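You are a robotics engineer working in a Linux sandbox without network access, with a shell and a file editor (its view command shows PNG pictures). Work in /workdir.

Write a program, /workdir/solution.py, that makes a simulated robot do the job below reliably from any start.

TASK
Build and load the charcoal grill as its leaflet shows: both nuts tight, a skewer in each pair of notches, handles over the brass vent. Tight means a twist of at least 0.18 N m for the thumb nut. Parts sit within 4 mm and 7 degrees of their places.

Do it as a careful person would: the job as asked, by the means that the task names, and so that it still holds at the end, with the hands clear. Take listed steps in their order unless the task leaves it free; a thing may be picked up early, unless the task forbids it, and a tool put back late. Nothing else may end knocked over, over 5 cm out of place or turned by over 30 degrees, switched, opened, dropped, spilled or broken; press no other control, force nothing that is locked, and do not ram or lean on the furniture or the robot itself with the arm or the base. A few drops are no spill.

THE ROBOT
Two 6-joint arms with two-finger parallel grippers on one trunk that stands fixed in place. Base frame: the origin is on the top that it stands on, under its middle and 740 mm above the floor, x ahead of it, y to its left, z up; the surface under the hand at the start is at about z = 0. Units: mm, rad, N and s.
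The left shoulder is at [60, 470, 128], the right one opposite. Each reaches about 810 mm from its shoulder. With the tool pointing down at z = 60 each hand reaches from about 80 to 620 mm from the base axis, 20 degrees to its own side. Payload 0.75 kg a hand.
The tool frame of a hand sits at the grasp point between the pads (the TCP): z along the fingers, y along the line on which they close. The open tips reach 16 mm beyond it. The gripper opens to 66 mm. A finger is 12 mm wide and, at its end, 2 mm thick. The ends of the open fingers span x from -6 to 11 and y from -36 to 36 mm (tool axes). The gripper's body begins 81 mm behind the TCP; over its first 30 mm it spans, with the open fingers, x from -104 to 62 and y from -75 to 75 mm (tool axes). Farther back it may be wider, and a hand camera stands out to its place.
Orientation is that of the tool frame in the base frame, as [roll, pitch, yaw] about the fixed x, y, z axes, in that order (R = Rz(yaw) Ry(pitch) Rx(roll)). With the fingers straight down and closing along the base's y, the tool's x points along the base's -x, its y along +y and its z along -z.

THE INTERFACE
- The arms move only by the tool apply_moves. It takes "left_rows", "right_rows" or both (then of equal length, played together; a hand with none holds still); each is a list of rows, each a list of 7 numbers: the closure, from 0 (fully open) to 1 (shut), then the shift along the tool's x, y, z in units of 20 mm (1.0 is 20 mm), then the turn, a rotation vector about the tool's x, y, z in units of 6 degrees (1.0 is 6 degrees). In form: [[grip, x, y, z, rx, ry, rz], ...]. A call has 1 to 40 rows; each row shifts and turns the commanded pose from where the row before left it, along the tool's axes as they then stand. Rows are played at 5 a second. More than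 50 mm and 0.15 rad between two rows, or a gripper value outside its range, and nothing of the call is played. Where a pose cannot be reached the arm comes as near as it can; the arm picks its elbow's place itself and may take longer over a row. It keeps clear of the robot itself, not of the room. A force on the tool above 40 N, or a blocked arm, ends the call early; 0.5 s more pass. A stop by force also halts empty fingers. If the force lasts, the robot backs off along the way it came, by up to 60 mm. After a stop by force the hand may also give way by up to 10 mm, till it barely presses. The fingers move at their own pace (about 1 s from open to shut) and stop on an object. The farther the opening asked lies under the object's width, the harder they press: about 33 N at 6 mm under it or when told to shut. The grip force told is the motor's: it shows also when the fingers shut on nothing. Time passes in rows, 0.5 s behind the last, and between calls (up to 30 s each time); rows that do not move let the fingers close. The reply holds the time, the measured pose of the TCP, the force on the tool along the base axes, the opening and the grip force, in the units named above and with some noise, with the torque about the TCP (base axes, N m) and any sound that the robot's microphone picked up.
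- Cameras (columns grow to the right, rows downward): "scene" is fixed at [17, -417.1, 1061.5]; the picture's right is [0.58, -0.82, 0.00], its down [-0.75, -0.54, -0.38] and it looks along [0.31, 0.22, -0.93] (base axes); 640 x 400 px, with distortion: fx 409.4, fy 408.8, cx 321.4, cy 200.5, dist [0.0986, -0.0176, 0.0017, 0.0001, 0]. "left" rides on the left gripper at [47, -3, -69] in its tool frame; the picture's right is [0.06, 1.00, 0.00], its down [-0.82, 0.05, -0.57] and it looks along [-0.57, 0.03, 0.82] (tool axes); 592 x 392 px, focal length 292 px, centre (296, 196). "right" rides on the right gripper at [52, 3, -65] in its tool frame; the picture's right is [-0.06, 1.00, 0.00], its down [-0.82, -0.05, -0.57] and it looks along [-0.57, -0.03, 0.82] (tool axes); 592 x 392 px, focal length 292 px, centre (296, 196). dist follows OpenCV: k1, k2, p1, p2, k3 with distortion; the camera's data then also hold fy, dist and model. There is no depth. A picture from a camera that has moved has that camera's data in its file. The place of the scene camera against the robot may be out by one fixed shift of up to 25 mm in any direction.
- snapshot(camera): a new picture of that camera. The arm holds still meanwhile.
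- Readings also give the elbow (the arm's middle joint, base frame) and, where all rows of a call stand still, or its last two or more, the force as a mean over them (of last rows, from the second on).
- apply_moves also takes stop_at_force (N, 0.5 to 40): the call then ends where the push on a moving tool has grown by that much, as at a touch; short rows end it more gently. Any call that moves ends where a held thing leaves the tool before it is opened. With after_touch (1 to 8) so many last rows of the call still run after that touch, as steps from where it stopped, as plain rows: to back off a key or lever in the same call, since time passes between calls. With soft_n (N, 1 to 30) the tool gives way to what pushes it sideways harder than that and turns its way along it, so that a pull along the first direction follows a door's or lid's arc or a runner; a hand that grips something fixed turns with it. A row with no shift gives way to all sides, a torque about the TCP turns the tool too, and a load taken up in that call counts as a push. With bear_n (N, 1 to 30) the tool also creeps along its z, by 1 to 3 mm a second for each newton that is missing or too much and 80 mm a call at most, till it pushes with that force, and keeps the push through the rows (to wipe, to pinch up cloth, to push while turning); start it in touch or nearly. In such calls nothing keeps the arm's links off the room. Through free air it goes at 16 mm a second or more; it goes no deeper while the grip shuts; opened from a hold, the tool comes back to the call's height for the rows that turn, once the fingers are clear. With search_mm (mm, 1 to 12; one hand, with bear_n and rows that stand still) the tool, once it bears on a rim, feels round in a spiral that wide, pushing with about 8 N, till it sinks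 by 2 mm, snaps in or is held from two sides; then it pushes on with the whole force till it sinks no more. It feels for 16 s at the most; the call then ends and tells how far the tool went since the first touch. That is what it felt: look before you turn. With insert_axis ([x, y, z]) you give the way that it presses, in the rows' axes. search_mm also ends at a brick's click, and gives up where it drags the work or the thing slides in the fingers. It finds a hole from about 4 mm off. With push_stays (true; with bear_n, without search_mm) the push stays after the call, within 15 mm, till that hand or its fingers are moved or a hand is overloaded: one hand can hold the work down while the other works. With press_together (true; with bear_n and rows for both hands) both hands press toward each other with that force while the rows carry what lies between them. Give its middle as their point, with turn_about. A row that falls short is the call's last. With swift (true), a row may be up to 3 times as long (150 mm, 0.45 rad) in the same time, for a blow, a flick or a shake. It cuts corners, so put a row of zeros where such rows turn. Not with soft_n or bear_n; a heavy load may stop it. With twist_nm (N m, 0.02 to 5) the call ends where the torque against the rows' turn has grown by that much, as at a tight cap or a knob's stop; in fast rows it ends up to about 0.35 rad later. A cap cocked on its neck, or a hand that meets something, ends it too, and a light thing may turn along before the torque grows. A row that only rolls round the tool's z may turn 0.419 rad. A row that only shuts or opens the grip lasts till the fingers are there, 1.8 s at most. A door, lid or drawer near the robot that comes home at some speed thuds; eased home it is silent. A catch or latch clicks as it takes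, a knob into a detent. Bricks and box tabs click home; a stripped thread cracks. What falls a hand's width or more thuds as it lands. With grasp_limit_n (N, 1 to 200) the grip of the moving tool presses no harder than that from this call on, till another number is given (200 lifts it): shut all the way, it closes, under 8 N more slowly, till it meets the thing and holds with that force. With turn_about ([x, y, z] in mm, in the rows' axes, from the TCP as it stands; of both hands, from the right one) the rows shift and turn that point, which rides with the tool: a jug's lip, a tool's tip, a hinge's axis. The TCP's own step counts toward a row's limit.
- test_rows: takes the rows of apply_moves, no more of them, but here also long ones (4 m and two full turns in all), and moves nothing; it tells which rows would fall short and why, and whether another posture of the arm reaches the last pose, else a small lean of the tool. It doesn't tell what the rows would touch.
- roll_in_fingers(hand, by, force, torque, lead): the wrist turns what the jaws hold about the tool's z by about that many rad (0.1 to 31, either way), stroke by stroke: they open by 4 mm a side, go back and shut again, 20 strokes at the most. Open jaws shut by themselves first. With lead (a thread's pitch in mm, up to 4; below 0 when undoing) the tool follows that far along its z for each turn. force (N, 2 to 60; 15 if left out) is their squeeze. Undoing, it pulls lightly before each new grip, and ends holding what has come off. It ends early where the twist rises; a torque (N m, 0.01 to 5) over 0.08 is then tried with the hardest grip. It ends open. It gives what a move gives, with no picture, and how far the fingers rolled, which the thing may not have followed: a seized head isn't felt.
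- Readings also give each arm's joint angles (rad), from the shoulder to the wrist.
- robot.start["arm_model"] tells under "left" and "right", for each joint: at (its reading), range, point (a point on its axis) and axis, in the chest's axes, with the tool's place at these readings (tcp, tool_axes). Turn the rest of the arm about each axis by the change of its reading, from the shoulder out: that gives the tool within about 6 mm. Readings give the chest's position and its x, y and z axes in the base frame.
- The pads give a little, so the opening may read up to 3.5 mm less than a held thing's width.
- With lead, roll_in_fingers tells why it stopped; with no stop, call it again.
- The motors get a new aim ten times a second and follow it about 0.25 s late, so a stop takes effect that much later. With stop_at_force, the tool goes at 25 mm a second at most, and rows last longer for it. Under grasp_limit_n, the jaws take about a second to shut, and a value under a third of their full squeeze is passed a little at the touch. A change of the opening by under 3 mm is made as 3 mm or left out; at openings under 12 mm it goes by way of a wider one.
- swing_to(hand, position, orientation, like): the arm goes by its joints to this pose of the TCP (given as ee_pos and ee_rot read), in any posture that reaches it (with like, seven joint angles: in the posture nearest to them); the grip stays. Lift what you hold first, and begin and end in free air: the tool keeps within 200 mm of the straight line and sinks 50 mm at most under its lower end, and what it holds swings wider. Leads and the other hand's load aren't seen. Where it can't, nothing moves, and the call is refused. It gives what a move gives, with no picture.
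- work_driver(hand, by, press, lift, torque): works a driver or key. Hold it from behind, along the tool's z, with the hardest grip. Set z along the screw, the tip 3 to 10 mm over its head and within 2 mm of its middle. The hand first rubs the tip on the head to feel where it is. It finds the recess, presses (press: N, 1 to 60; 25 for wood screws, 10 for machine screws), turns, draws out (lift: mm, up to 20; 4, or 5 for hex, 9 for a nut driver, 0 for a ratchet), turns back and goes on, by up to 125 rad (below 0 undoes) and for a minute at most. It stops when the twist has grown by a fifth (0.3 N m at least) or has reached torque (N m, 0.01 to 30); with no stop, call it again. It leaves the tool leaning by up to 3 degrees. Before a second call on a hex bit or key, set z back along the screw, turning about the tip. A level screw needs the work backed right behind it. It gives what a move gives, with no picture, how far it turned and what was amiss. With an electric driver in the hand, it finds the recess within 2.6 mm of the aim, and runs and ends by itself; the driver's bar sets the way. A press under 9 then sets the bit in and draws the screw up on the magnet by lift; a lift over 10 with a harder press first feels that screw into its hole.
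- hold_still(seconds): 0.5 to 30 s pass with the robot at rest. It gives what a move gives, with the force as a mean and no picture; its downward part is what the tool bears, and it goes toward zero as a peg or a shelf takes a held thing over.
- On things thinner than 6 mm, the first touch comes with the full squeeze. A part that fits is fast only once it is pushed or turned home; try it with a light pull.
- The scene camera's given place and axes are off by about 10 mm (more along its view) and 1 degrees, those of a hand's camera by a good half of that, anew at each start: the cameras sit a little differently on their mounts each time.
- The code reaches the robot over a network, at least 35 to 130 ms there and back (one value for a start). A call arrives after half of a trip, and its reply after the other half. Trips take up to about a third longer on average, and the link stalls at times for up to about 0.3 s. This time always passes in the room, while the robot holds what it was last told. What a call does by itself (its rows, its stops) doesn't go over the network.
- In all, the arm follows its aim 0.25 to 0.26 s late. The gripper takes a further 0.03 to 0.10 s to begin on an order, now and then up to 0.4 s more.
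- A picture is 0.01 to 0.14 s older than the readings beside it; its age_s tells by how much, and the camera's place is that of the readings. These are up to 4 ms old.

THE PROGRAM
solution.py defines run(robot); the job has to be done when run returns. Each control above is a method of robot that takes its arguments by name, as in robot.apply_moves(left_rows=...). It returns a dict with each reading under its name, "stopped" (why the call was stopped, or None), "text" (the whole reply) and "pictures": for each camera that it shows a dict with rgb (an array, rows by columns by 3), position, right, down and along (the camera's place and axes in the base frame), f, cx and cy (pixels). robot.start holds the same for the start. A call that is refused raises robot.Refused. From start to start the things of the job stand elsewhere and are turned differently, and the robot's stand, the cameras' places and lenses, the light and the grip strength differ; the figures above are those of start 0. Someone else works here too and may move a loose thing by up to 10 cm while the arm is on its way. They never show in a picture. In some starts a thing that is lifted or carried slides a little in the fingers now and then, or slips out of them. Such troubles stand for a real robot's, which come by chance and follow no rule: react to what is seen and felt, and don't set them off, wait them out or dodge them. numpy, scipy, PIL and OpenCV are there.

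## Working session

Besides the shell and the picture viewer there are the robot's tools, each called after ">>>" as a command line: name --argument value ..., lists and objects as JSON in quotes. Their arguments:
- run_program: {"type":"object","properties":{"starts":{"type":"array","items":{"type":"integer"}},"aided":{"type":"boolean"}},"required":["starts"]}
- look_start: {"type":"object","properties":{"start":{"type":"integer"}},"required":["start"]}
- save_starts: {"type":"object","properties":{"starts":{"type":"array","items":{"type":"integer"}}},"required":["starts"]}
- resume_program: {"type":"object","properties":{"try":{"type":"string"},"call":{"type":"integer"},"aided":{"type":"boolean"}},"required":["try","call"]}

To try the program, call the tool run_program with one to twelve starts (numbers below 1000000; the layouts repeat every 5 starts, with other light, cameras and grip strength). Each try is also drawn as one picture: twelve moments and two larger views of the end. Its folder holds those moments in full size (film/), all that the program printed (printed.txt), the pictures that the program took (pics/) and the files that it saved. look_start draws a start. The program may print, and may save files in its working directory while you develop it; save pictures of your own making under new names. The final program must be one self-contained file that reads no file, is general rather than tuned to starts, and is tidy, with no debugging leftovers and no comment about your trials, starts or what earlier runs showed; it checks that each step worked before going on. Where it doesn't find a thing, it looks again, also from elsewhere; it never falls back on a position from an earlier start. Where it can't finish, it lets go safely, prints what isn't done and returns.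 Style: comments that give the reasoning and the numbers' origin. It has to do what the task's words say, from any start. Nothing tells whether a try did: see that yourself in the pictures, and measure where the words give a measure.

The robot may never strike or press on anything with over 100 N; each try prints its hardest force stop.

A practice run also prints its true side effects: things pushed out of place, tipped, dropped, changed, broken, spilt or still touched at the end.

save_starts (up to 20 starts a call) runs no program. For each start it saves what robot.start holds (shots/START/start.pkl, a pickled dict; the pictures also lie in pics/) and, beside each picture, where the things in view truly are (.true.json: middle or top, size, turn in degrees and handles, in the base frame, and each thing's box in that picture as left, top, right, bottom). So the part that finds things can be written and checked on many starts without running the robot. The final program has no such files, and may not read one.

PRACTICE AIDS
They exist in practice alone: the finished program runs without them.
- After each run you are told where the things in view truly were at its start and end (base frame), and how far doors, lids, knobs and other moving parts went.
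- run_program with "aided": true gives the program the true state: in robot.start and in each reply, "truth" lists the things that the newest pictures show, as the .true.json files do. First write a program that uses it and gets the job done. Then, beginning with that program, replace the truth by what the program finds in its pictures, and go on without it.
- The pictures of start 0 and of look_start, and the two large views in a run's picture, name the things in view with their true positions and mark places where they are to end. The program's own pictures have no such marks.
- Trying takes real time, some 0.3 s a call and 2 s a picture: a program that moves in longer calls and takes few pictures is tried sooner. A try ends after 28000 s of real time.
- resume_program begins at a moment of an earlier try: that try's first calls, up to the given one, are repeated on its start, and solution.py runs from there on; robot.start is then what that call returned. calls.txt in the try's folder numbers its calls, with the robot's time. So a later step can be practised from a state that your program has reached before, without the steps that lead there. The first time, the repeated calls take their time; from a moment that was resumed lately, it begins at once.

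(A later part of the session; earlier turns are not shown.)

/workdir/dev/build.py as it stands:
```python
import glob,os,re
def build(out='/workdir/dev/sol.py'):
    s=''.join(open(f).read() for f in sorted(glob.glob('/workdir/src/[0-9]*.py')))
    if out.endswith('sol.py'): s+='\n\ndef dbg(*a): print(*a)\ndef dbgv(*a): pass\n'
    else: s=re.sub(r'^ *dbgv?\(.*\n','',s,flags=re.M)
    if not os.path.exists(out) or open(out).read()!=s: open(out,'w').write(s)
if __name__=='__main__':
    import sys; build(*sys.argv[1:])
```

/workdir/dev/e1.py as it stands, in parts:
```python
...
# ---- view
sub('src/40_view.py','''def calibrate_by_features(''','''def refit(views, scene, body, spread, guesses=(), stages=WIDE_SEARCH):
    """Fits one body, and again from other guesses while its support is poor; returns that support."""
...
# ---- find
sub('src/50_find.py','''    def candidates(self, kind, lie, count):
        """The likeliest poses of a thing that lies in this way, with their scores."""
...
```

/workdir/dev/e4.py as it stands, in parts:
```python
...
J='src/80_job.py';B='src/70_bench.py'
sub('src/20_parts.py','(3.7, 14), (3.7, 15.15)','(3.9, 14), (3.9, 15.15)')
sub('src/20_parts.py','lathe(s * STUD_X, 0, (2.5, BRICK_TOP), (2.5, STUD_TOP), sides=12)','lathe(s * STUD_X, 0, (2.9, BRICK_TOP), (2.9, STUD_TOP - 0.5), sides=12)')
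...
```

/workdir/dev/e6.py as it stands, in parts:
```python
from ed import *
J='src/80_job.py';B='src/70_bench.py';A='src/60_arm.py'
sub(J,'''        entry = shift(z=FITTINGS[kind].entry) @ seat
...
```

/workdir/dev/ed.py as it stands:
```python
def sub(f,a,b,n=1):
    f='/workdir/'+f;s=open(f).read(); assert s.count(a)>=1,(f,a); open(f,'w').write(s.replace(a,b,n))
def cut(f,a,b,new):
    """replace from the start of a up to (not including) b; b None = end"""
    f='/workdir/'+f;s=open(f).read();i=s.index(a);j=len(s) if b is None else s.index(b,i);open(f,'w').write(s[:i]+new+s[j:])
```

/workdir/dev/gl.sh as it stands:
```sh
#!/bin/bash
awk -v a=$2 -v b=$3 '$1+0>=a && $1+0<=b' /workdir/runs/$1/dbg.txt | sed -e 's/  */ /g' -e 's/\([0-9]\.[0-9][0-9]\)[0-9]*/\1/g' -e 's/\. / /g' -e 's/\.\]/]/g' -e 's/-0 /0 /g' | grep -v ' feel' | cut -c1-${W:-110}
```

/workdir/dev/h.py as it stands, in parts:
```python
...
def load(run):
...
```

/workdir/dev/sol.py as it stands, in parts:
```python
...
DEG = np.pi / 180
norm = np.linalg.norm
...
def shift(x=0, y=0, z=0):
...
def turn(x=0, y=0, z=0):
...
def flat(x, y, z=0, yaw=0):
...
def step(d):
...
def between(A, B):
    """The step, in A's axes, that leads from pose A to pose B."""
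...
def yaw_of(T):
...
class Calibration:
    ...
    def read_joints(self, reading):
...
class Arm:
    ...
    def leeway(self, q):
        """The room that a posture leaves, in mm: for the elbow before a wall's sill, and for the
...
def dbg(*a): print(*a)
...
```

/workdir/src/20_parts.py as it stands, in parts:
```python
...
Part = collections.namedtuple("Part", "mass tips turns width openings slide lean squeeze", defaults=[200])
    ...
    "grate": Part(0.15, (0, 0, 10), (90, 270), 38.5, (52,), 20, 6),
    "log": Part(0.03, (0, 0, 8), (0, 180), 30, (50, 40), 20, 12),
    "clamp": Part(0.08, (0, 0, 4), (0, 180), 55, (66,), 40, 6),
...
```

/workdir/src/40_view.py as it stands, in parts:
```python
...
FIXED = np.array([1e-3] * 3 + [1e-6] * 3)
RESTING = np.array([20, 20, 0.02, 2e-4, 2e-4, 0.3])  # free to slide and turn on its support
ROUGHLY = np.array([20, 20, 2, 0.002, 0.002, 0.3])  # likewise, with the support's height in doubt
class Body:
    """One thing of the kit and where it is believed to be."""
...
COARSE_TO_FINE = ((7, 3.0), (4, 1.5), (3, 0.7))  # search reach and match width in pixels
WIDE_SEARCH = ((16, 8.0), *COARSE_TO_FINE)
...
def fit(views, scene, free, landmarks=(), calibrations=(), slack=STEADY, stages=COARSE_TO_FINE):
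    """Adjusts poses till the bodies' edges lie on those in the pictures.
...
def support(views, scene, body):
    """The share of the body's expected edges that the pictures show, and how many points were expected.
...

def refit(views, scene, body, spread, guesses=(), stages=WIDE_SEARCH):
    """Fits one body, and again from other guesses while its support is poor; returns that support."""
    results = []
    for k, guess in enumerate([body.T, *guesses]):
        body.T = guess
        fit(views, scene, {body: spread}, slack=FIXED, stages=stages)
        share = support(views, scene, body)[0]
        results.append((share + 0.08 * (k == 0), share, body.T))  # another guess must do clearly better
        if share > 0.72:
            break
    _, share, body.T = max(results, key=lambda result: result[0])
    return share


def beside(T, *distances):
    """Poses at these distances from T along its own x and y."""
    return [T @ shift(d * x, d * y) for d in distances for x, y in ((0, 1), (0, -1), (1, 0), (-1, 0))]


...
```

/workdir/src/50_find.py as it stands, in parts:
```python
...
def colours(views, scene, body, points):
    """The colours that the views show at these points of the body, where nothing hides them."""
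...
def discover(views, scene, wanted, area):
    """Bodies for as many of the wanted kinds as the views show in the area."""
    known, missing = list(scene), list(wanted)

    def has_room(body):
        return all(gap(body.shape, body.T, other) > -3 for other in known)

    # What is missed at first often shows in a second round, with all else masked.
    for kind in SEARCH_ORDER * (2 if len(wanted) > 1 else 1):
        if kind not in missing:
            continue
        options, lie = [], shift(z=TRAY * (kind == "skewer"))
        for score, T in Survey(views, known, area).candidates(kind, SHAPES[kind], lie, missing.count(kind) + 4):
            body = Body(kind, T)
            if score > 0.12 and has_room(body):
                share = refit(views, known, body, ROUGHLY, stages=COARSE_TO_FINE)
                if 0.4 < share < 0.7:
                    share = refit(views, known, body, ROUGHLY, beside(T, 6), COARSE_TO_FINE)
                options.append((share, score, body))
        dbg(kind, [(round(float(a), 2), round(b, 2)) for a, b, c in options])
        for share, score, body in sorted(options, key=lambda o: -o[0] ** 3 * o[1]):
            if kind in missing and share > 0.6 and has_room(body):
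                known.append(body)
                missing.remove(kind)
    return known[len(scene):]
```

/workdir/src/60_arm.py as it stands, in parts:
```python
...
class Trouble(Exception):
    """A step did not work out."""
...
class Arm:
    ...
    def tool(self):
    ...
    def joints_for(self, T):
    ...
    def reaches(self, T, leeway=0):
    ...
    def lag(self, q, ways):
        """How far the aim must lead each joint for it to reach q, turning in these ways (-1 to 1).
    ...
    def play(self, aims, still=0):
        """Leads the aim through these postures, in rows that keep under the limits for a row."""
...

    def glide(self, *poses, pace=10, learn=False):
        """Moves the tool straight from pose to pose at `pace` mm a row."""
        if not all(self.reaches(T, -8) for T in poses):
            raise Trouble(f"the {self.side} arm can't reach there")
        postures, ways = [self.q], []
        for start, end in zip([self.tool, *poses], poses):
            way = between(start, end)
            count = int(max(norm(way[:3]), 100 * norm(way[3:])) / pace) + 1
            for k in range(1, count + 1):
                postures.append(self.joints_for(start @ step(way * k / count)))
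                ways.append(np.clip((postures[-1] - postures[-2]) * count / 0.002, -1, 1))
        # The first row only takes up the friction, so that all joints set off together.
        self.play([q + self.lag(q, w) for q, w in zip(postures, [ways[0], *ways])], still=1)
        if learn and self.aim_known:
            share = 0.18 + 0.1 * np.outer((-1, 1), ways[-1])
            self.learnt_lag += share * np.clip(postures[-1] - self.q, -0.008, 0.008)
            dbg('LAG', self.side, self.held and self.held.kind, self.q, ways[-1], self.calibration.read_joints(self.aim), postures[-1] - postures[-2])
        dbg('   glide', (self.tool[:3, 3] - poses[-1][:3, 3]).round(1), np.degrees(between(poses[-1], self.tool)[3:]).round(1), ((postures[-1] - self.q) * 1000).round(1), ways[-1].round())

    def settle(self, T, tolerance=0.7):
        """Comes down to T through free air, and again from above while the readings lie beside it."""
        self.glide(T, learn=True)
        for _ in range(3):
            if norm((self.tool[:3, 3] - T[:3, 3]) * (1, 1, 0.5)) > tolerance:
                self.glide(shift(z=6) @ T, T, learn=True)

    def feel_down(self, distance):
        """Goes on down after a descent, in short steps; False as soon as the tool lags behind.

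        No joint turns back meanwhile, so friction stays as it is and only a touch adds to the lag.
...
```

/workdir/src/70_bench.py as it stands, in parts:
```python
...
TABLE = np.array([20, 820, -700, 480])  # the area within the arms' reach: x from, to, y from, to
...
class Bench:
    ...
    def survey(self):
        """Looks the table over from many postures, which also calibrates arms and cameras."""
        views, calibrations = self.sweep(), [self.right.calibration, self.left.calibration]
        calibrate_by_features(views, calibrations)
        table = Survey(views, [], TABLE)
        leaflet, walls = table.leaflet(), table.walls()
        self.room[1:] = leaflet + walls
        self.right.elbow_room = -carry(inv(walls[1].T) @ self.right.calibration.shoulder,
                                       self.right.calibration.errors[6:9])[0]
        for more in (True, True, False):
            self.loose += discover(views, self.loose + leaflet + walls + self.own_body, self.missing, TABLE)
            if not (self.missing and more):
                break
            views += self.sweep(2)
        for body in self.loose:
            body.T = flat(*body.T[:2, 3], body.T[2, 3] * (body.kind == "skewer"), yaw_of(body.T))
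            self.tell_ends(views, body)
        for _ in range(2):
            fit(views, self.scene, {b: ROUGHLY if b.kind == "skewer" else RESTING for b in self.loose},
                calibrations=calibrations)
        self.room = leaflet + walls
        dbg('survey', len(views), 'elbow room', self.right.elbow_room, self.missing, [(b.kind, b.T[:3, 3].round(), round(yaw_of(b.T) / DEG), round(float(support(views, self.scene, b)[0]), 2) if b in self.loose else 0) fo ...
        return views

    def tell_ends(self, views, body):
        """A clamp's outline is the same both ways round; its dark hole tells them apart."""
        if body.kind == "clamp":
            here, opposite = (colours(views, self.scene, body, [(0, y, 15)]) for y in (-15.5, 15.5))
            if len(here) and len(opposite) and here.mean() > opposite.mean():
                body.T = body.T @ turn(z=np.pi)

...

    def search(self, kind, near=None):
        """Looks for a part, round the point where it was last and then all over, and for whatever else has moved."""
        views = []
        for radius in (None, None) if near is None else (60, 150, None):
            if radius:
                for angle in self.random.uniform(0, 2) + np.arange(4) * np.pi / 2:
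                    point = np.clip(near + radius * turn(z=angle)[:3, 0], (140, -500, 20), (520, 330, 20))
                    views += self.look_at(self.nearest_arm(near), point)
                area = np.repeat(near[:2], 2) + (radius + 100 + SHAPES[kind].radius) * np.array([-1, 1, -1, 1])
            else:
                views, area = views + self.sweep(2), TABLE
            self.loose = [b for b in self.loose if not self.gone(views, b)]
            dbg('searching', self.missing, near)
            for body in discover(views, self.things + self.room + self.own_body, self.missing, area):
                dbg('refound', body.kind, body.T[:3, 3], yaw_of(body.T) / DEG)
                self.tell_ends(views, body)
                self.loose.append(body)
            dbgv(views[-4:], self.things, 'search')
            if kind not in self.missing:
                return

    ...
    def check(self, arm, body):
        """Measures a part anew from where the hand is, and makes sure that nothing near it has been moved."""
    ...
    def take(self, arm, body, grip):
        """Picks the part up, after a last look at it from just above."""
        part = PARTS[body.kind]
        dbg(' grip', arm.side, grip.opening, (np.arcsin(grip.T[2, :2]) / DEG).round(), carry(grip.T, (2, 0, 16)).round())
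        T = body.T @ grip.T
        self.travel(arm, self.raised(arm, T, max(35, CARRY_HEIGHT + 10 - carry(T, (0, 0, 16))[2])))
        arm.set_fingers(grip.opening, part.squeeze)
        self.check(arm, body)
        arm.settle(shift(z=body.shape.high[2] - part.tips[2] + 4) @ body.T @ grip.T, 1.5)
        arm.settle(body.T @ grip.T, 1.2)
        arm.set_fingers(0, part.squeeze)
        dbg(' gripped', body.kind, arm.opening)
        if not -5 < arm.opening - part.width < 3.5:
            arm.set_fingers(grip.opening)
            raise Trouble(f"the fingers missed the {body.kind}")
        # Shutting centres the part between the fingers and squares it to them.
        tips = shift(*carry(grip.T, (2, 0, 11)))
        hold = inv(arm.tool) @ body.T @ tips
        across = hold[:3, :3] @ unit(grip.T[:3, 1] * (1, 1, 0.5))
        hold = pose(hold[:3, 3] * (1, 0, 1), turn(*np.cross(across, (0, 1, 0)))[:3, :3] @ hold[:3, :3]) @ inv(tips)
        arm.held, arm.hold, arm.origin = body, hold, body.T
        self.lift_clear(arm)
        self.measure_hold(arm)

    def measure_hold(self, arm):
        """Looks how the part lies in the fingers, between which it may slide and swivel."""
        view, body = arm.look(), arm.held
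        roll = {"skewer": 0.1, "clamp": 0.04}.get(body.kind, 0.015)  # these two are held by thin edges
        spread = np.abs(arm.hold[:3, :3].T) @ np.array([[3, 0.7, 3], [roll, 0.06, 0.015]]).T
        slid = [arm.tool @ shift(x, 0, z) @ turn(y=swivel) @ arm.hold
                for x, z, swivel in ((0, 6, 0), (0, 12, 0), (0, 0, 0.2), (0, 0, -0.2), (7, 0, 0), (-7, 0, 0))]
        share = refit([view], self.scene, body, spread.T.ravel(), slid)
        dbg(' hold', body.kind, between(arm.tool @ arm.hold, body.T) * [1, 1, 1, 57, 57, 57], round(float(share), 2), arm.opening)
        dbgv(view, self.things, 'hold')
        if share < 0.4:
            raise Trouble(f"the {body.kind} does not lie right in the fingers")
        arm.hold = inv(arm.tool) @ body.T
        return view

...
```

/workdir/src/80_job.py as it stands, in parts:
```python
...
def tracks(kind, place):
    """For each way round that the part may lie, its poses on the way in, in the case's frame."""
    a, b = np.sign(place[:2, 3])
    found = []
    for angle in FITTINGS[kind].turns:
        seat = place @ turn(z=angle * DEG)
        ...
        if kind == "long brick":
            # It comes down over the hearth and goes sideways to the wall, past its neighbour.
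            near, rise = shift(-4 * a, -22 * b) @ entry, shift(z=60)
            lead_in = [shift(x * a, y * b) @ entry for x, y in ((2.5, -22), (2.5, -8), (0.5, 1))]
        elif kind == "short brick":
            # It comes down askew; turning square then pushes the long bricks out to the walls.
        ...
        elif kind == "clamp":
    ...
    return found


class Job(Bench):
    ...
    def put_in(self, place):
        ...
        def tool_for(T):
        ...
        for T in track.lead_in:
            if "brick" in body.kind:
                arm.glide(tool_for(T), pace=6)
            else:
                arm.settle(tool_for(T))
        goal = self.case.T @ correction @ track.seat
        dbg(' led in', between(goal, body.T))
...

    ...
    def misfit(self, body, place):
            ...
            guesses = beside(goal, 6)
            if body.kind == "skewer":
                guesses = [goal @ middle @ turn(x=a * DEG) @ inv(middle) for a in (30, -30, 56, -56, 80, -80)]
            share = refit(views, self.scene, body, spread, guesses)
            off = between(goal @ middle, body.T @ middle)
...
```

View /workdir/v/a.png

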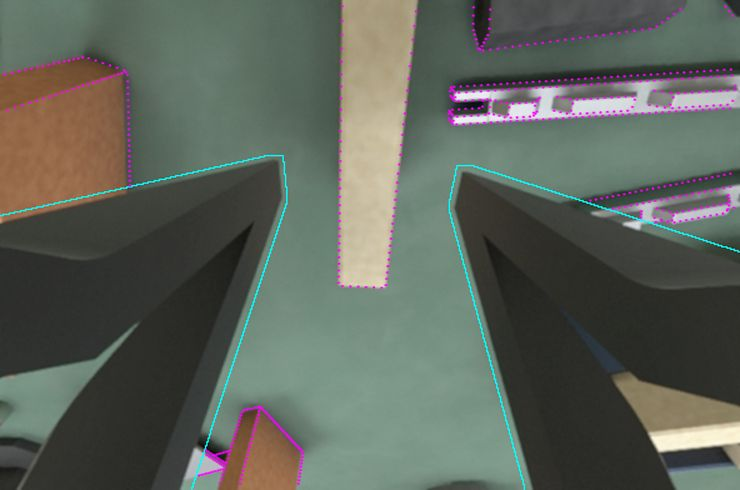

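```bash
cd /workdir && cp -r src src_bak3 && cd dev && cat > e.py <<'E'
from ed import *
cut('src/40_view.py','def refit(','def beside(','''def refit(views, scene, body, spread, guesses=(), searches=(COARSE_TO_FINE, WIDE_SEARCH)):
    """Fits one body, and again more widely and from other guesses while its support is poor; returns that support."""
    results = []
    for body.T, stages in itertools.product([body.T, *guesses], searches):
        fit(views, scene, {body: spread}, slack=FIXED, stages=stages)
        share = support(views, scene, body)[0]
        results.append((share + 0.1 * (not results), share, body.T))  # a later try must do clearly better
        if share > 0.85:
            break
    _, share, body.T = max(results, key=lambda result: result[0])
    return share


''')
sub('src/50_find.py','''                share = refit(views, known, body, ROUGHLY, stages=COARSE_TO_FINE)
                if 0.4 < share < 0.7:
                    share = refit(views, known, body, ROUGHLY, beside(T, 6), COARSE_TO_FINE)
''','''                share = refit(views, known, body, ROUGHLY, [], [COARSE_TO_FINE])
                if 0.4 < share < 0.7:
                    share = refit(views, known, body, ROUGHLY, [T @ turn(z=np.pi), *beside(T, 6)], [COARSE_TO_FINE])
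''')
cut('src/60_arm.py','    def glide(','    def settle(','''    def glide(self, *poses, pace=10, learn=False):
        """Moves the tool straight from pose to pose at up to `pace` mm a row; returns how far off it ends.

        The soft joints overshoot a jerk, so each leg first takes up their friction, and the last one ends slowly.
        """
        if not all(self.reaches(T, -8) for T in poses):
            raise Trouble(f"the {self.side} arm can't reach there")
        q, aims = self.q, [self.calibration.read_joints(self.aim)]
        for start, end in zip([self.tool, *poses], poses):
            way = between(start, end)
            left = length = max(norm(way[:3]), 100 * norm(way[3:]), 0.1)
            while left:
                after = max(left - pace, 0.4 * left * (end is poses[-1] and left > 0.7))
                before, q = q, self.joints_for(start @ step(way * (1 - after / length)))
                ways = np.clip((q - before) * length / (left - after) / 0.002, -1, 1)
                if left == length:
                    aims += list(np.linspace(aims[-1], before + self.lag(before, ways), 3)[1:])
                aims.append(q + self.lag(q, ways))
                left = after
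        self.play(aims[1:], still=1)
        miss = norm((self.tool - poses[-1])[:3, 3])
        if learn and self.aim_known and miss < 6:  # a greater miss comes from a touch
            share = 0.18 + 0.1 * np.outer((-1, 1), ways)
            self.learnt_lag = np.clip(self.learnt_lag + share * (q - self.q), -0.008, 0.008)
            dbg('LAG', self.side, self.held and self.held.kind, self.q, ways, self.calibration.read_joints(self.aim), length)
        dbg('   glide', (self.tool[:3, 3] - poses[-1][:3, 3]).round(1), np.degrees(between(poses[-1], self.tool)[3:]).round(1), ((q - self.q) * 1000).round(1), ways.round())
        return miss

''')
sub('src/70_bench.py','''            self.loose += discover(views, self.loose + leaflet + walls + self.own_body, self.missing, TABLE)
''','''            self.adopt(views, discover(views, self.loose + leaflet + walls + self.own_body, self.missing, TABLE))
''')
sub('src/70_bench.py','''        for body in self.loose:
            body.T = flat(*body.T[:2, 3], body.T[2, 3] * (body.kind == "skewer"), yaw_of(body.T))
            self.tell_ends(views, body)
''','')
cut('src/70_bench.py','    def tell_ends(','    def search(','''    def adopt(self, views, found):
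        """Adds parts that have been found to the loose ones."""
        self.loose += found
        for body in found:
            body.T = flat(*body.T[:2, 3], body.T[2, 3] * (body.kind == "skewer"), yaw_of(body.T))
            if body.kind == "clamp":
                # Its outline is the same both ways round; the dark hole tells them apart.
                here, opposite = (colours(views, self.scene, body, [(0, y, 15)]) for y in (-15.5, 15.5))
                if len(here) and len(opposite) and here.mean() > opposite.mean():
                    body.T = body.T @ turn(z=np.pi)
            dbg('found', body.kind, body.T[:3, 3], yaw_of(body.T) / DEG) if len(found) < 5 else 0

    def gone(self, views, body):
        """Whether the views show plainly that a part no longer lies where it is believed to."""
        views = [v for v in views if norm((v.T - body.T)[:2, 3]) < 220]
        others = [b for b in self.scene if b is not body]
        share, count = support(views, others, body)
        return count > 60 and share < 0.3 and refit(views, others, Body(body.kind, body.T), RESTING / 10) < 0.6

''')
sub('src/70_bench.py','''            for body in discover(views, self.things + self.room + self.own_body, self.missing, area):
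                dbg('refound', body.kind, body.T[:3, 3], yaw_of(body.T) / DEG)
                self.tell_ends(views, body)
                self.loose.append(body)
''','''            self.adopt(views, discover(views, self.things + self.room + self.own_body, self.missing, area))
''')
sub('src/70_bench.py','''        arm.settle(body.T @ grip.T, 1.2)
''','''        self.check(arm, body)
        arm.settle(body.T @ grip.T, 1.0)
''')
sub('src/70_bench.py','"""Picks the part up, after a last look at it from just above."""','"""Picks the part up, looking at it twice more on the way down."""')
sub('src/70_bench.py','''        share = refit([view], self.scene, body, spread.T.ravel(), slid)
''','''        share = refit([view], self.scene, body, spread.T.ravel(), slid)
        if norm((body.T - arm.tool @ arm.hold)[:3, 3]) > 2:
            # Only its ends tell how far it has slid along the fingers, and they are easily mistaken.
            along = [shift(*x * arm.tool[:3, 0]) @ body.T for x in (3, -3, 6, -6, 10, -10)]
            share = refit([view], self.scene, body, spread.T.ravel(), along)
''')
sub('src/80_job.py','''            lead_in = [shift(x * a, y * b) @ entry for x, y in ((2.5, -22), (2.5, -8), (0.5, 1))]
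''','''            lead_in = [shift(2.5 * a, y * b) @ entry for y in (-22, -8, 1)]
            seat = shift(x=2 * a) @ seat
''')
sub('src/80_job.py','''            # It comes down over the hearth and goes sideways to the wall, past its neighbour.
''','''            # It comes down over the hearth and goes sideways to the wall. Two in a row have
            # only 3 mm of play, so it bears lightly on the case's end all the way.
''')
sub('src/80_job.py','''            if "brick" in body.kind:
                arm.glide(tool_for(T), pace=6)
            else:
                arm.settle(tool_for(T))
''','''            if "brick" not in body.kind:
                arm.settle(tool_for(T))
            elif arm.glide(tool_for(T), pace=6) > 8:
                raise Trouble(f"the {body.kind} meets something on its way in")
''')
sub('src/80_job.py','''            if body.kind == "skewer":
                off[3] = 0
''','''            if body.kind in ("skewer", "log"):
                off[3] = 0
            if body.kind == "long brick":
                off[0] *= 2  # it has to leave room for its neighbour
''')
sub('src/20_parts.py','"log": Part(0.03, (0, 0, 8)','"log": Part(0.03, (0, 0, 7.5)')
E
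python e.py && python build.py && cat fk.sh && sed -n 1,80p fake.py 2>/dev/null | head -80
```

```text
#!/bin/bash
# fk.sh layoutsA layoutsB seeds [v]
cd /workdir
timeout ${T:-500} python -u dev/fake.py "$1" "$3" $4 > dev/o1.txt 2>&1 &
timeout ${T:-500} python -u dev/fake.py "$2" "$3" $4 > dev/o2.txt 2>&1; wait
cat dev/o1.txt dev/o2.txt | sed -e 's/array//g' -e "s/[][(),']/ /g" -e 's/\. / /g' -e 's/-0 /0 /g' -e 's/  */ /g' | cut -c1-170
"""Planning check with a perfect robot and no pictures."""
from h import *
import traceback,copy
W=pickle.load(open('/workdir/dev/worlds.pkl','rb'))
class Fake:
    class Refused(Exception): pass
    def __init__(s):
        s.start=pickle.load(open('/workdir/shots/0/start.pkl','rb'));s.T={h:reading(s.start,h) for h in('left','right')};s.o={'left':66,'right':66};s.rows=0;s.kind=None
    def reply(s):
        o=dict(stopped=None,text='')
        for h in s.T:
            o[h+'_ee_pos']=s.T[h][:3,3];o[h+'_ee_rot']=Rotation.from_matrix(s.T[h][:3,:3]).as_euler('xyz');o[h+'_opening']=s.o[h];o[h+"_joint angles"]=[0]*7;o[h+'_ft_force']=o[h+'_wrist_torque']=[0,0,0]
        return o
    def apply_moves(s,**kw):
        for h in s.T:
            for r in kw.get(h+'_rows',[]):
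                s.T[h]=s.T[h]@step(np.r_[np.array(r[1:4])*20,np.array(r[4:])*6*DEG]);s.rows+=1
                s.o[h]=PARTS[s.kind].width-.7 if r[0]==1 else 66*(1-r[0])
        s.rows+=3
        return s.reply()
    def swing_to(s,hand,position,orientation,like=None):
        s.T[hand]=pose(position,Rotation.from_euler('xyz',orientation).as_matrix());return s.reply()
class V:
    T=np.eye(4)
    def visible(s,*a): return []
Arm.lag=lambda s,q,w:np.zeros(6);Arm.look=lambda s:V()
sol.fit=lambda *a,**k:0;sol.support=lambda *a:(1,100)
LOG=[];sol.dbg=lambda *a:LOG.append(a)
def make(st,seed=0):
    w=copy.deepcopy(W[st]);r=Fake();job=Job(r);rng=np.random.default_rng(seed)
    job.loose=[Body(*b) for b in w['B']];job.room=[Body(*b) for b in w['room']]
    if len(job.loose)<21: job.loose.append(Body('skewer',shift(y=-47)@min((b.T for b in job.loose if b.kind=='skewer'),key=lambda T:T[1,3])))
    for a in(job.left,job.right):
        a.calibration.errors=w['C'][a.side].errors if not seed else W[20+seed%5]['C'][a.side].errors*rng.choice([-1,1],24)
    job.right.elbow_room=-carry(inv(job.room[-1].T)@job.right.calibration.shoulder,job.right.calibration.errors[6:9])[0]
    job.case=job.loose.pop(0);job.built.append(job.case)
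    if seed:
        for _ in range(3):
            b=job.loose[rng.integers(20)]
            for _ in range(50):
                a=rng.uniform(0,7);d=rng.uniform(30,100);T=shift(d*np.cos(a),d*np.sin(a))@b.T@turn(z=rng.uniform(-.3,.3))
                if all(gap(b.shape,T,o)>10 for o in job.things+job.room+job.own_body if o is not b) and b.kind!='skewer': b.T=T;break
    return r,job
def go(st,seed,verbose=False):
    r,job=make(st,seed);out=[]
    for k,(kind,place) in enumerate(STEPS):
        r.kind=kind;t=time.process_time();n=r.rows;LOG.clear()
        try: job.install(kind,place);e=''
        except Exception as x:
            e=repr(x)
            if not isinstance(x,Trouble): e=traceback.format_exc()[-300:]
            b=job.left.held or job.right.held or next(b for b in job.loose if b.kind==kind);e+=str(b.T[:3,3].round())
            job.loose.remove(b);job.built.append(b);b.T=job.case.T@place
            for a in(job.left,job.right): a.held=None;a.swing([job.rest_posture(a)])
        if verbose or e or time.process_time()-t>15: print(st,seed,k,kind,'cpu',round(time.process_time()-t,1),'s',(r.rows-n)//5,[l[1:] for l in LOG if l[0] in(' spot',' grip')],e)
if __name__=='__main__':
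    Job.tighten=lambda s,arm,b:setattr(b,"T",shift(z=-6)@b.T) or True
    for seed in eval(sys.argv[2]):
        for st in eval(sys.argv[1]): go(st,seed,len(sys.argv)>3)
```

```bash
cd /workdir/dev && cat > e.py <<'E'
from ed import *
sub('src/40_view.py','''    for body.T, stages in itertools.product([body.T, *guesses], searches):
''','''    for guess, stages in itertools.product([body.T, *guesses], searches):
        body.T = guess
''')
E
python e.py; cd ..; dev/fk.sh "[20]" "[23]" "[0]"; cat solution.py
```

```text
20 0 14 rest cpu 20.8 s 75 right 22 -15 17 -76 0 7 200 80 -30 right 34 0 0 0 0 2 
import sys; sys.path.insert(0,'/workdir/dev')
from devrun import run
```

>>> run_program --starts '[29,32]' --aided true

```text
start 29: the program ran to its end; ended at 2242 s after 1019 calls; force stops 0; side effects: none; picture: runs/045_start29/film.png
truly, at the start (base frame, mm): grill case middle [271.0, -159.0, 53.0], turned -98.0 degrees; long firebrick middle [287.0, 47.0, 39.0], turned -21.0 degrees; long firebrick middle [170.0, 137.0, 39.0], turned -10.0 degrees; long firebrick middle [423.0, 56.0, 39.0], turned 1.0 degrees; long firebrick middle [419.0, 111.0, 39.0], turned -6.0 degrees; short firebrick middle [306.0, 122.0, 39.0], turned -12.0 degrees; short firebrick middle [483.0, 150.0, 39.0], turned -2.0 degrees; fire grate middle [509.0, -459.0, 9.0], turned -58.0 degrees; charcoal log middle [491.0, -27.0, 13.0], turned 10.0 degrees; charcoal log middle [492.0, -137.0, 13.0], turned -2.0 degrees; charcoal log middle [486.0, -267.0, 13.0], turned -9.0 degrees; brick clamp middle [306.0, 261.0, 14.0], turned -108.0 degrees; brick clamp middle [522.0, 247.0, 14.0], turned -108.0 degrees; skewer rest middle [399.0, -93.0, 10.0], turned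 -89.0 degrees; skewer rest middle [440.0, -94.0, 10.0], turned -91.0 degrees; tuna skewer middle [299.0, -405.0, 15.0], turned -92.0 degrees
truly, at the end (base frame, mm): grill case middle [271.0, -159.0, 53.0], turned -98.0 degrees; long firebrick middle [315.0, -220.0, 55.0], turned -98.0 degrees; long firebrick middle [330.0, -113.0, 55.0], turned -98.0 degrees; long firebrick middle [210.0, -206.0, 55.0], turned 82.0 degrees; long firebrick middle [226.0, -98.0, 55.0], turned -98.0 degrees; short firebrick middle [285.0, -63.0, 55.0], turned 172.0 degrees; fire grate middle [271.0, -159.0, 49.0], turned 82.0 degrees; charcoal log middle [269.0, -159.0, 60.0], turned 82.0 degrees; charcoal log middle [279.0, -105.0, 60.0], turned -98.0 degrees; charcoal log middle [265.0, -212.0, 60.0], turned -97.0 degrees; brick clamp middle [256.0, -267.0, 95.0], turned -95.0 degrees; brick clamp middle [285.0, -51.0, 95.0], turned 81.0 degrees; skewer rest middle [325.0, -165.0, 107.0], turned -98.0 degrees; skewer rest middle [217.0, -151.0, 107.0], turned -98.0 degrees; tuna skewer middle [264.0, -94.0, 110.0], turned -98.0 degrees; tuna skewer middle [258.0, -136.0, 110.0], turned -98.0 degrees

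start 32: the program ran to its end; ended at 2060 s after 1013 calls; force stops 0; side effects: none; picture: runs/045_start32/film.png
truly, at the start (base frame, mm): grill case middle [270.0, -140.0, 53.0], turned -98.0 degrees; long firebrick middle [256.0, 42.0, 39.0], turned 2.0 degrees; long firebrick middle [233.0, 103.0, 39.0], turned -13.0 degrees; long firebrick middle [447.0, 46.0, 39.0], turned 1.0 degrees; long firebrick middle [407.0, 100.0, 39.0], turned -6.0 degrees; short firebrick middle [231.0, 153.0, 39.0], turned -11.0 degrees; short firebrick middle [346.0, 173.0, 39.0], turned -23.0 degrees; fire grate middle [459.0, -471.0, 9.0], turned -86.0 degrees; charcoal log middle [497.0, -20.0, 13.0], turned 13.0 degrees; charcoal log middle [484.0, -153.0, 13.0], turned 9.0 degrees; charcoal log middle [489.0, -242.0, 13.0], turned -12.0 degrees; brick clamp middle [194.0, 246.0, 14.0], turned -117.0 degrees; brick clamp middle [589.0, 129.0, 14.0], turned -58.0 degrees; skewer rest middle [382.0, -159.0, 10.0], turned -97.0 degrees; skewer rest middle [437.0, -166.0, 10.0], turned -90.0 degrees; tuna skewer middle [276.0, -363.0, 15.0], turned -89.0 degrees
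truly, at the end (base frame, mm): grill case middle [270.0, -140.0, 53.0], turned -98.0 degrees; long firebrick middle [330.0, -93.0, 55.0], turned -98.0 degrees; long firebrick middle [210.0, -186.0, 55.0], turned 82.0 degrees; long firebrick middle [225.0, -79.0, 55.0], turned -97.0 degrees; brick clamp middle [255.0, -248.0, 95.0], turned -98.0 degrees; brick clamp middle [285.0, -31.0, 95.0], turned 82.0 degrees; skewer rest middle [324.0, -146.0, 107.0], turned -98.0 degrees; skewer rest middle [216.0, -133.0, 107.0], turned -98.0 degrees; tuna skewer middle [264.0, -74.0, 110.0], turned -97.0 degrees; tuna skewer middle [258.0, -117.0, 110.0], turned -98.0 degrees; tuna skewer middle [251.0, -158.0, 110.0], turned -98.0 degrees; tuna skewer middle [246.0, -199.0, 110.0], turned -98.0 degrees; thumb nut middle [253.0, -264.0, 105.0], turned 124.0 degrees; thumb nut middle [286.0, -16.0, 105.0], turned -176.0 degrees; pan support middle [375.0, 448.0, 55.0], turned -92.0 degrees; pan support middle [425.0, 446.0, 55.0], turned -92.0 degrees
Trouble: the right arm was stopped in row 3 (right hand): the arm was blocked (upper arm on something outside); the commanded pose is now the measured one.
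Trouble: the right arm was stopped in row 3 (right hand): the arm was blocked; the commanded pose is now the measured one.
Trouble: the right arm was stopped in row 3 (right hand): the arm was blocked; the commanded pose is now the measured one.
```

```bash
cd /workdir && cat > dev/sum.sh <<'E'
#!/bin/bash
# sum.sh run...: troubles and placings
for r in "$@"; do echo == $r; grep -E "placed|TROUBLE|TRUTH|END|GAVE|Error| survey " /workdir/runs/$r/dbg.txt | sed -e 's/  */ /g' -e 's/\([0-9]\.[0-9][0-9]\)[0-9]*/\1/g' -e 's/\. / /g' -e 's/\.\]/]/g' -e 's/\[ /[/' -e 's/ \[(.*//' | awk -v all=${ALL:-0} '/placed/{s=$0; sub(/.*\[/,"",s); sub(/\]/,"",s); split(s,v," "); if(!all && v[1]^2+v[2]^2<2^2 && v[4]^2+v[5]^2+v[6]^2<4^2) next} {print}' | cut -c1-140; done
E
chmod +x dev/sum.sh; dev/sum.sh 045_start29 045_start32; n=$(grep -m1 TROUBLE runs/045_start32/dbg.txt | cut -d' ' -f1); W=150 dev/gl.sh 045_start32 $((n-22)) $((n+30))
```

```text
== 045_start29
97 survey 45 elbow room 115.04 []
381 placed short brick [1.9 1.8 -1.3 2.9 -0.3 -0.2] 0.84
954 placed skewer [-2 0.1 -0.1 8.9 0.1 0.1] 0.77
983 placed skewer [-1.5 0.1 0 7.8 -0 0.1] 0.81
1013 placed skewer [-1.5 0.3 -0.1 6.4 0.1 0.3] 0.77
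1019 == END t 2242.3 real 2650
== 045_start32
65 survey 30 elbow room 135.33 []
404 placed log [-0.3 0.2 -1.1 -4 -0.4 0.1] 0.85
889 placed skewer [-0 0.7 -0.4 11.5 -0.1 0.8] 0.80
901 TROUBLE the right arm was stopped in row 3 (right hand): the arm was blocked (upper arm on something outside); the commanded pose is now
905 TROUBLE the right arm was stopped in row 3 (right hand): the arm was blocked; the commanded pose is now the measured one
919 TROUBLE the right arm was stopped in row 3 (right hand): the arm was blocked; the commanded pose is now the measured one
953 placed skewer [-0.4 -0.5 -0.9 8.2 0 0.1] 0.80
980 placed skewer [-1.5 -0.3 0.1 40.7 0.4 -0 ] 0.78
1013 == END t 2060.2 real 2392
879 glide [ 0.3 -0.7 -0.3] [ 0.1 -0.1 0 ] [ 0.1 1.1 -2.6 2.6 0.9 0 ] [ 0 1 1 1 -1 -1]
880 glide [0.8 1 2 ] [-0.2 -0.1 -0.1] [ 0.2 0.4 6.3 1.4 -2.7 0.9] [ 0 1 -1 1 0 -0]
880 lowered 0 0 1.62 [ 0.7 1.3 1.6 0 0 0 ] 7.9
881 hold skewer [ 0.3 0.2 0 -0.3 -0.1 0 ] 0.71 7.9
883 glide [-0.3 -0.4 0.2] [-0.1 0 0.3] [-0.3 2.9 -3.4 -0.1 2 -4.9] [0 -1 -1 0 1 1]
889 grill [ 0 0 0 0 0 -0] 0.84
889 placed skewer [0 0.7 -0.4 11.5 -0.1 0.8] 0.80
889 == STEP 17 skewer t 1835.2 real 2154 cpu 89
889 grip right 22 [7 0] [-80 0 5]
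893 check skewer [ 1.1 0.2 0 0 0 0 ] [('skewer', 0.7, 52.0), ('skewer', 0.71, 151.0), ('skewer', 0.83, 175.0)]
894 glide [ 0.8 0.3 -0.6] [0 0.1 0 ] [ 0.4 -6.9 2.7 -0.4 2.1 0.3] [-1 1 1 1 -1 -1]
895 check skewer [ 0.1 0.4 0 0 0 0 ] [('skewer', 0.29, 52.0), ('skewer', 0.7, 81.0), ('skewer', 0.85, 191.0)]
896 glide [-1.2 0.1 -0.4] [-0.2 -0.1 0 ] [ 1 4.6 -5.5 -4 3 4.2] [ 1 1 1 1 -1 -1]
897 glide [-0.5 -0.1 -0.4] [ 0.1 0 0 ] [-1.4 -0.4 -1.6 1.3 1.2 -1.4] [ 0 1 1 1 -1 -1]
898 gripped skewer 7.4
899 glide [ 0.2 0 -0.5] [ 0.1 -0.2 0.1] [-2 1 -2 2 4.1 -3.5] [ 1 1 -1 -1 1 1]
900 hold skewer [ 0.3 0 -0.7 -4 -0.2 0.5] 0.84 7.4
901 !! apply_moves ['the right upper arm leant on something, up to 22 N', 'stops so far: 1', 'stopped in row 3 (right hand): the arm was blocked (uppe
901 TROUBLE the right arm was stopped in row 3 (right hand): the arm was blocked (upper arm on something outside); the commanded pose is now the measu
903 spot [ 290.7 -408.6] 2
905 !! apply_moves ['the right upper arm leant on something, up to 35 N', 'stops so far: 2', 'stopped in row 3 (right hand): the arm was blocked; the 
905 TROUBLE the right arm was stopped in row 3 (right hand): the arm was blocked; the commanded pose is now the measured one
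907 !! hold_still ['the right upper arm leant on something, up to 15 N']
908 !! apply_moves ['the right upper arm leant on something, up to 12 N']
908 glide [5.6 2.3 7.2] [ 0.1 -0.4 0.1] [ -6.2 -6.4 32 2.7 -18.3 -9.7] [0 -1 -1 0 1 0]
908 spot [ 290.7 -408.6] 2
909 !! swing_to ['the right upper arm leant on something, up to 12 N']
910 !! apply_moves ['the right upper arm leant on something, up to 25 N']
911 !! swing_to ['the right upper arm leant on something, up to 25 N']
912 hold skewer [-0.3 0.2 0.4 0.5 -0.1 0.2] 0.77 7.4
913 !! apply_moves ['the right upper arm leant on something, up to 10 N']
913 glide [-0.4 0.3 -0.2] [ 0.2 0.1 -0.1] [-5.3 -1.2 0.2 3.3 -0.8 -5.1] [ 1 1 1 1 -1 -1]
914 glide [-0.5 -0.1 0.3] [0 -0.2 0.1] [-0.1 5.3 -3.1 -0.3 1 -2.6] [-1 1 1 1 -1 -1]
916 !! apply_moves ['the right upper arm leant on something, up to 30 N']
916 glide [0 -1.3 -4.5] [0.3 1.2 0.7] [ 5.1 -24.2 -1.6 1.8 3.5 -4.7] [ 1 -1 -1 -1 1 1]
917 !! hold_still ['the right upper arm leant on something, up to 30 N']
918 !! apply_moves ['the right upper arm leant on something, up to 31 N', 'hardest press of base, trunk or arm so far: 31 N']
918 grip right 22 [7 0] [-80 0 5]
919 !! apply_moves ['the right upper arm leant on something, up to 30 N', 'stops so far: 3', 'stopped in row 3 (right hand): the arm was blocked; the 
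919 TROUBLE the right arm was stopped in row 3 (right hand): the arm was blocked; the commanded pose is now the measured one
924 grip right 22 [7 0] [-80 0 5]
929 check skewer [-0.3 0.1 0 0 0 0 ] [('skewer', 0.8, 51.0), ('skewer', 0.73, 155.0), ('skewer', 0.91, 202.0)]
930 glide [0.9 0.1 0.6] [-0.1 0 0.1] [ 3.2 -1.1 3.4 -1.8 -2 2.2] [-1 1 1 1 -1 -1]
931 check skewer [ 0.3 0.1 0 0 0 0 ] [('skewer', 0.52, 51.0), ('skewer', 0.71, 85.0), ('skewer', 0.86, 193.0)]
```

```bash
cd /workdir && ls runs/045_start32 | head -50 | tr '\n' ' '; sed -n '897,921p' runs/045_start32/calls.txt | cut -c1-200; cat > dev/t1.py <<'E'
from h import *
import glob
for r in ('045_start32',):
  for f in sorted(glob.glob(f'/workdir/runs/{r}/state*_*.pkl')):
    job=pickle.load(open(f,'rb'))[0];a=job.right
    print(f[-12:],a.q,a.angles,a.leeway(a.q),a.tool[:3,3],'aim',a.calibration.read_joints(a.aim))
  print(a.calibration.errors[:6]*57,a.calibration.errors[6:9],a.calibration.errors[9:12]*57)
  for b in job.room: print(b.kind,b.T[:3,3],yaw_of(b.T)/DEG)
for f in sorted(glob.glob('/workdir/runs/0[3-4]*/state0.pkl')):
    try: job=pickle.load(open(f,'rb'))[0]
    except Exception as e: continue
    a=job.right;w=job.room[-1]
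    print(f[14:25],int(f[23:25])%5,round(a.elbow_room),'wall at x=60,300:',[round(w.T[1,3]+(x-w.T[0,3])*w.T[1,1]/w.T[0,1]) for x in (60,300)],round(yaw_of(w.T)/DEG,1),a.calibration.errors[:3]*57,a.calibration.errors[6:9],a.calibration.errors[9:12]*57)
E
cd dev; python t1.py
```

```text
calls.txt dbg.txt film film.png lag.pkl pics printed.txt solution.py state0.pkl state1.pkl state10.pkl state11.pkl state12.pkl state13.pkl state14.pkl state15.pkl state16.pkl state17.pkl state17_902.pkl state17_906.pkl state17_920.pkl state18.pkl state19.pkl state2.pkl state20.pkl state3.pkl state4.pkl state5.pkl state6.pkl state7.pkl state8.pkl state9.pkl truth.pkl v 897 1853.5 s apply_moves
898 1855.7 s apply_moves
899 1859.3 s apply_moves
900 1859.3 s snapshot
901 1860.6 s apply_moves
902 1860.7 s snapshot
903 1862.2 s hold_still
904 1863.1 s swing_to
905 1864.2 s apply_moves
906 1864.2 s snapshot
907 1865.8 s hold_still
908 1868.0 s apply_moves
909 1868.8 s swing_to
910 1870.0 s apply_moves
911 1870.8 s swing_to
912 1870.8 s snapshot
913 1874.3 s apply_moves
914 1876.3 s apply_moves
915 1877.6 s apply_moves
916 1881.2 s apply_moves
917 1882.8 s hold_still
918 1883.9 s apply_moves
919 1885.6 s apply_moves
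920 1885.6 s snapshot
921 1887.2 s hold_still
te17_902.pkl [ 0.31 -0.37  2.3   0.1   1.48  0.29] [0.309, -0.372, 0.0, 2.297, 0.096, 1.48, 0.288] 0.4584654617690944 [ 224.34 -404.66  133.62] aim [ 0.31 -0.37  2.3   0.1   1.48  0.29]
te17_906.pkl [ 0.25 -0.41  2.38  0.13  1.4   0.22] [0.25, -0.41, 0.0, 2.374, 0.126, 1.398, 0.222] 2.0807283446410736 [ 218.7  -411.39  118.7 ] aim [ 0.25 -0.41  2.38  0.13  1.4   0.22]
te17_920.pkl [ 0.26 -0.4   2.39  0.12  1.37  0.23] [0.258, -0.403, 0.0, 2.389, 0.117, 1.374, 0.23] 1.7986906511287089 [ 218.46 -411.76  112.7 ] aim [ 0.26 -0.4   2.39  0.12  1.37  0.23]
[ 1.41  0.13 -0.23 -3.64  0.57  1.87] [-0.8   1.12 -0.03] [-0.45  0.13  0.06]
leaflet [ 533.  -161.5    0. ] -1.5999999999999837
wall [727.14 -79.86   0.  ] -1.75
wall [ 365.77 -612.51    0.  ] -91.5
035_start25 0 129 wall at x=60,300: [-602, -608] -91.5 [-1.67 -0.11 -0.19] [ 0.55 -2.85 -0.1 ] [ 0.19  0.21 -0.07]
035_start26 1 124 wall at x=60,300: [-595, -576] -85.5 [-0.38 -0.53  0.26] [-0.22 -0.4   1.82] [-0.1   0.23 -0.02]
035_start27 2 132 wall at x=60,300: [-601, -609] -92.0 [ 1.4   0.06 -0.31] [-1.04  1.23 -0.57] [-0.4   0.09  0.06]
035_start28 3 129 wall at x=60,300: [-598, -579] -85.5 [ 0.32  0.76 -0.17] [0.27 1.08 2.36] [-0.51 -0.33  0.01]
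035_start29 4 117 wall at x=60,300: [-588, -595] -91.8 [-1.53 -0.3   0.45] [ 0.26 -1.25  1.01] [ 0.26 -0.08 -0.06]
043_start25 0 128 wall at x=60,300: [-602, -608] -91.5 [-1.68 -0.18 -0.16] [ 0.67 -2.62 -0.58] [ 0.11  0.17 -0.07]
043_start29 4 116 wall at x=60,300: [-588, -595] -91.8 [-1.52 -0.49  0.65] [ 0.37 -0.86  0.97] [ 0.08 -0.04 -0.06]
043_start31 1 123 wall at x=60,300: [-593, -575] -85.5 [-0.46 -0.39  0.14] [-0.43 -0.63  1.59] [-0.01  0.28 -0.02]
043_start32 2 136 wall at x=60,300: [-605, -611] -91.5 [ 1.37  0.18 -0.47] [-0.97  0.74 -0.29] [-0.45  0.17  0.05]
043_start33 3 129 wall at x=60,300: [-599, -581] -85.8 [0.23 0.3  0.01] [-0.78  0.82  0.17] [-0.44 -0.5   0.01]
043_start34 4 113 wall at x=60,300: [-585, -595] -92.5 [-1.49 -0.34  0.61] [ 0.79 -1.6   0.52] [ 0.09  0.03 -0.06]
045_start29 4 115 wall at x=60,300: [-587, -595] -92.0 [-1.51 -0.48  0.7 ] [ 0.63 -0.92  0.83] [ 0.09 -0.03 -0.06]
045_start32 2 135 wall at x=60,300: [-605, -611] -91.5 [ 1.41  0.13 -0.23] [-0.8   1.12 -0.03] [-0.45  0.13  0.06]
```

View /workdir/runs/045_start32/film.png

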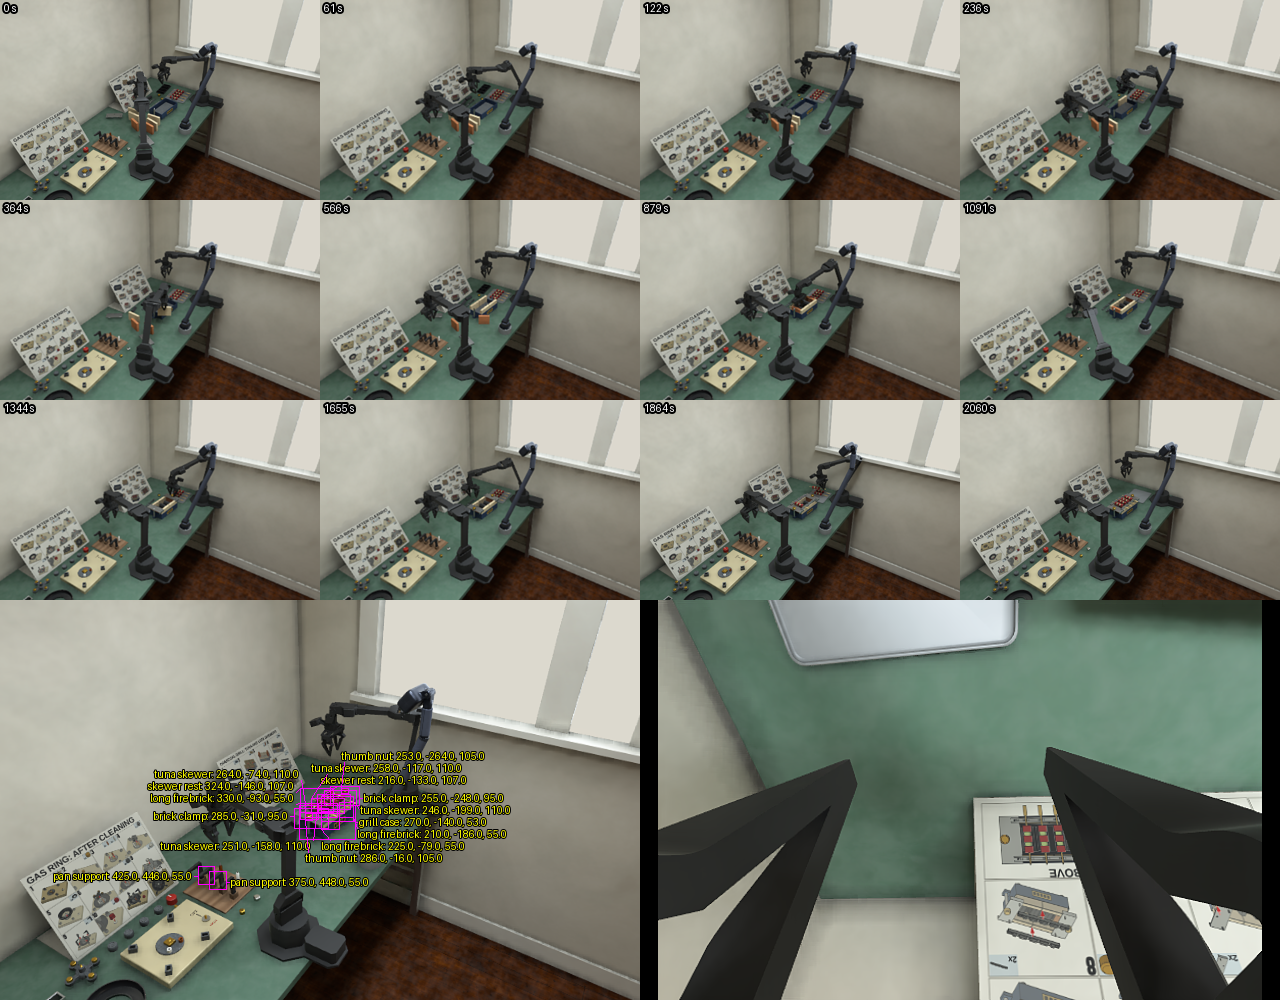

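```bash
cd /workdir && grep -l "leant on" runs/*/*.txt | tr '\n' ' '; echo; ls dev; ls runs/*/log.pkl | tr '\n' ' '; grep -l -i "leant\|sill" dev/*.py
```

```text
runs/045_start32/dbg.txt 
__pycache__
a3.py
a4.py
a5.py
a6.py
armfit.py
ba.py
ba1.pkl
ba2.pkl
ba2.py
ba3.py
ba4.py
base.py
build.py
c2.py
c3.py
c4.py
c5.py
c6.py
cal20.pkl
cal21.pkl
cal22.pkl
cal23.pkl
cal24.pkl
cal5.pkl
close.py
closeup_run.py
data.py
devrun.py
e.py
e1.py
e2.py
e3.py
e4.py
e5.py
e6.py
ed.py
exp1.py
exp2.py
exp3.py
exp4.py
f1.py
f2.py
f3.py
f4.py
f5.py
f6.py
f7.py
f8.py
fake.py
fing.pkl
fk.sh
geo.py
gl.sh
h.py
holdset.py
kin.py
lagv.py
log.sh
mkworlds.py
mont.py
o1.txt
o2.txt
patch.py
peck.sh
resume.txt
sect.py
sfm.py
show.py
sol.py
st.sh
sum.sh
survey2.py
sv.pkl
t.py
t1.py
t2.py
t3.py
t4.py
t5.py
t6.py
t7.py
t8.py
t9.py
t_sift.py
tomo.py
top.py
tr.py
worlds.pkl
runs/005_start5/log.pkl runs/008_start5/log.pkl runs/009_start20/log.pkl runs/009_start21/log.pkl runs/009_start22/log.pkl runs/009_start23/log.pkl runs/009_start24/log.pkl runs/010_start20/log.pkl dev/a6.py
dev/sol.py
```

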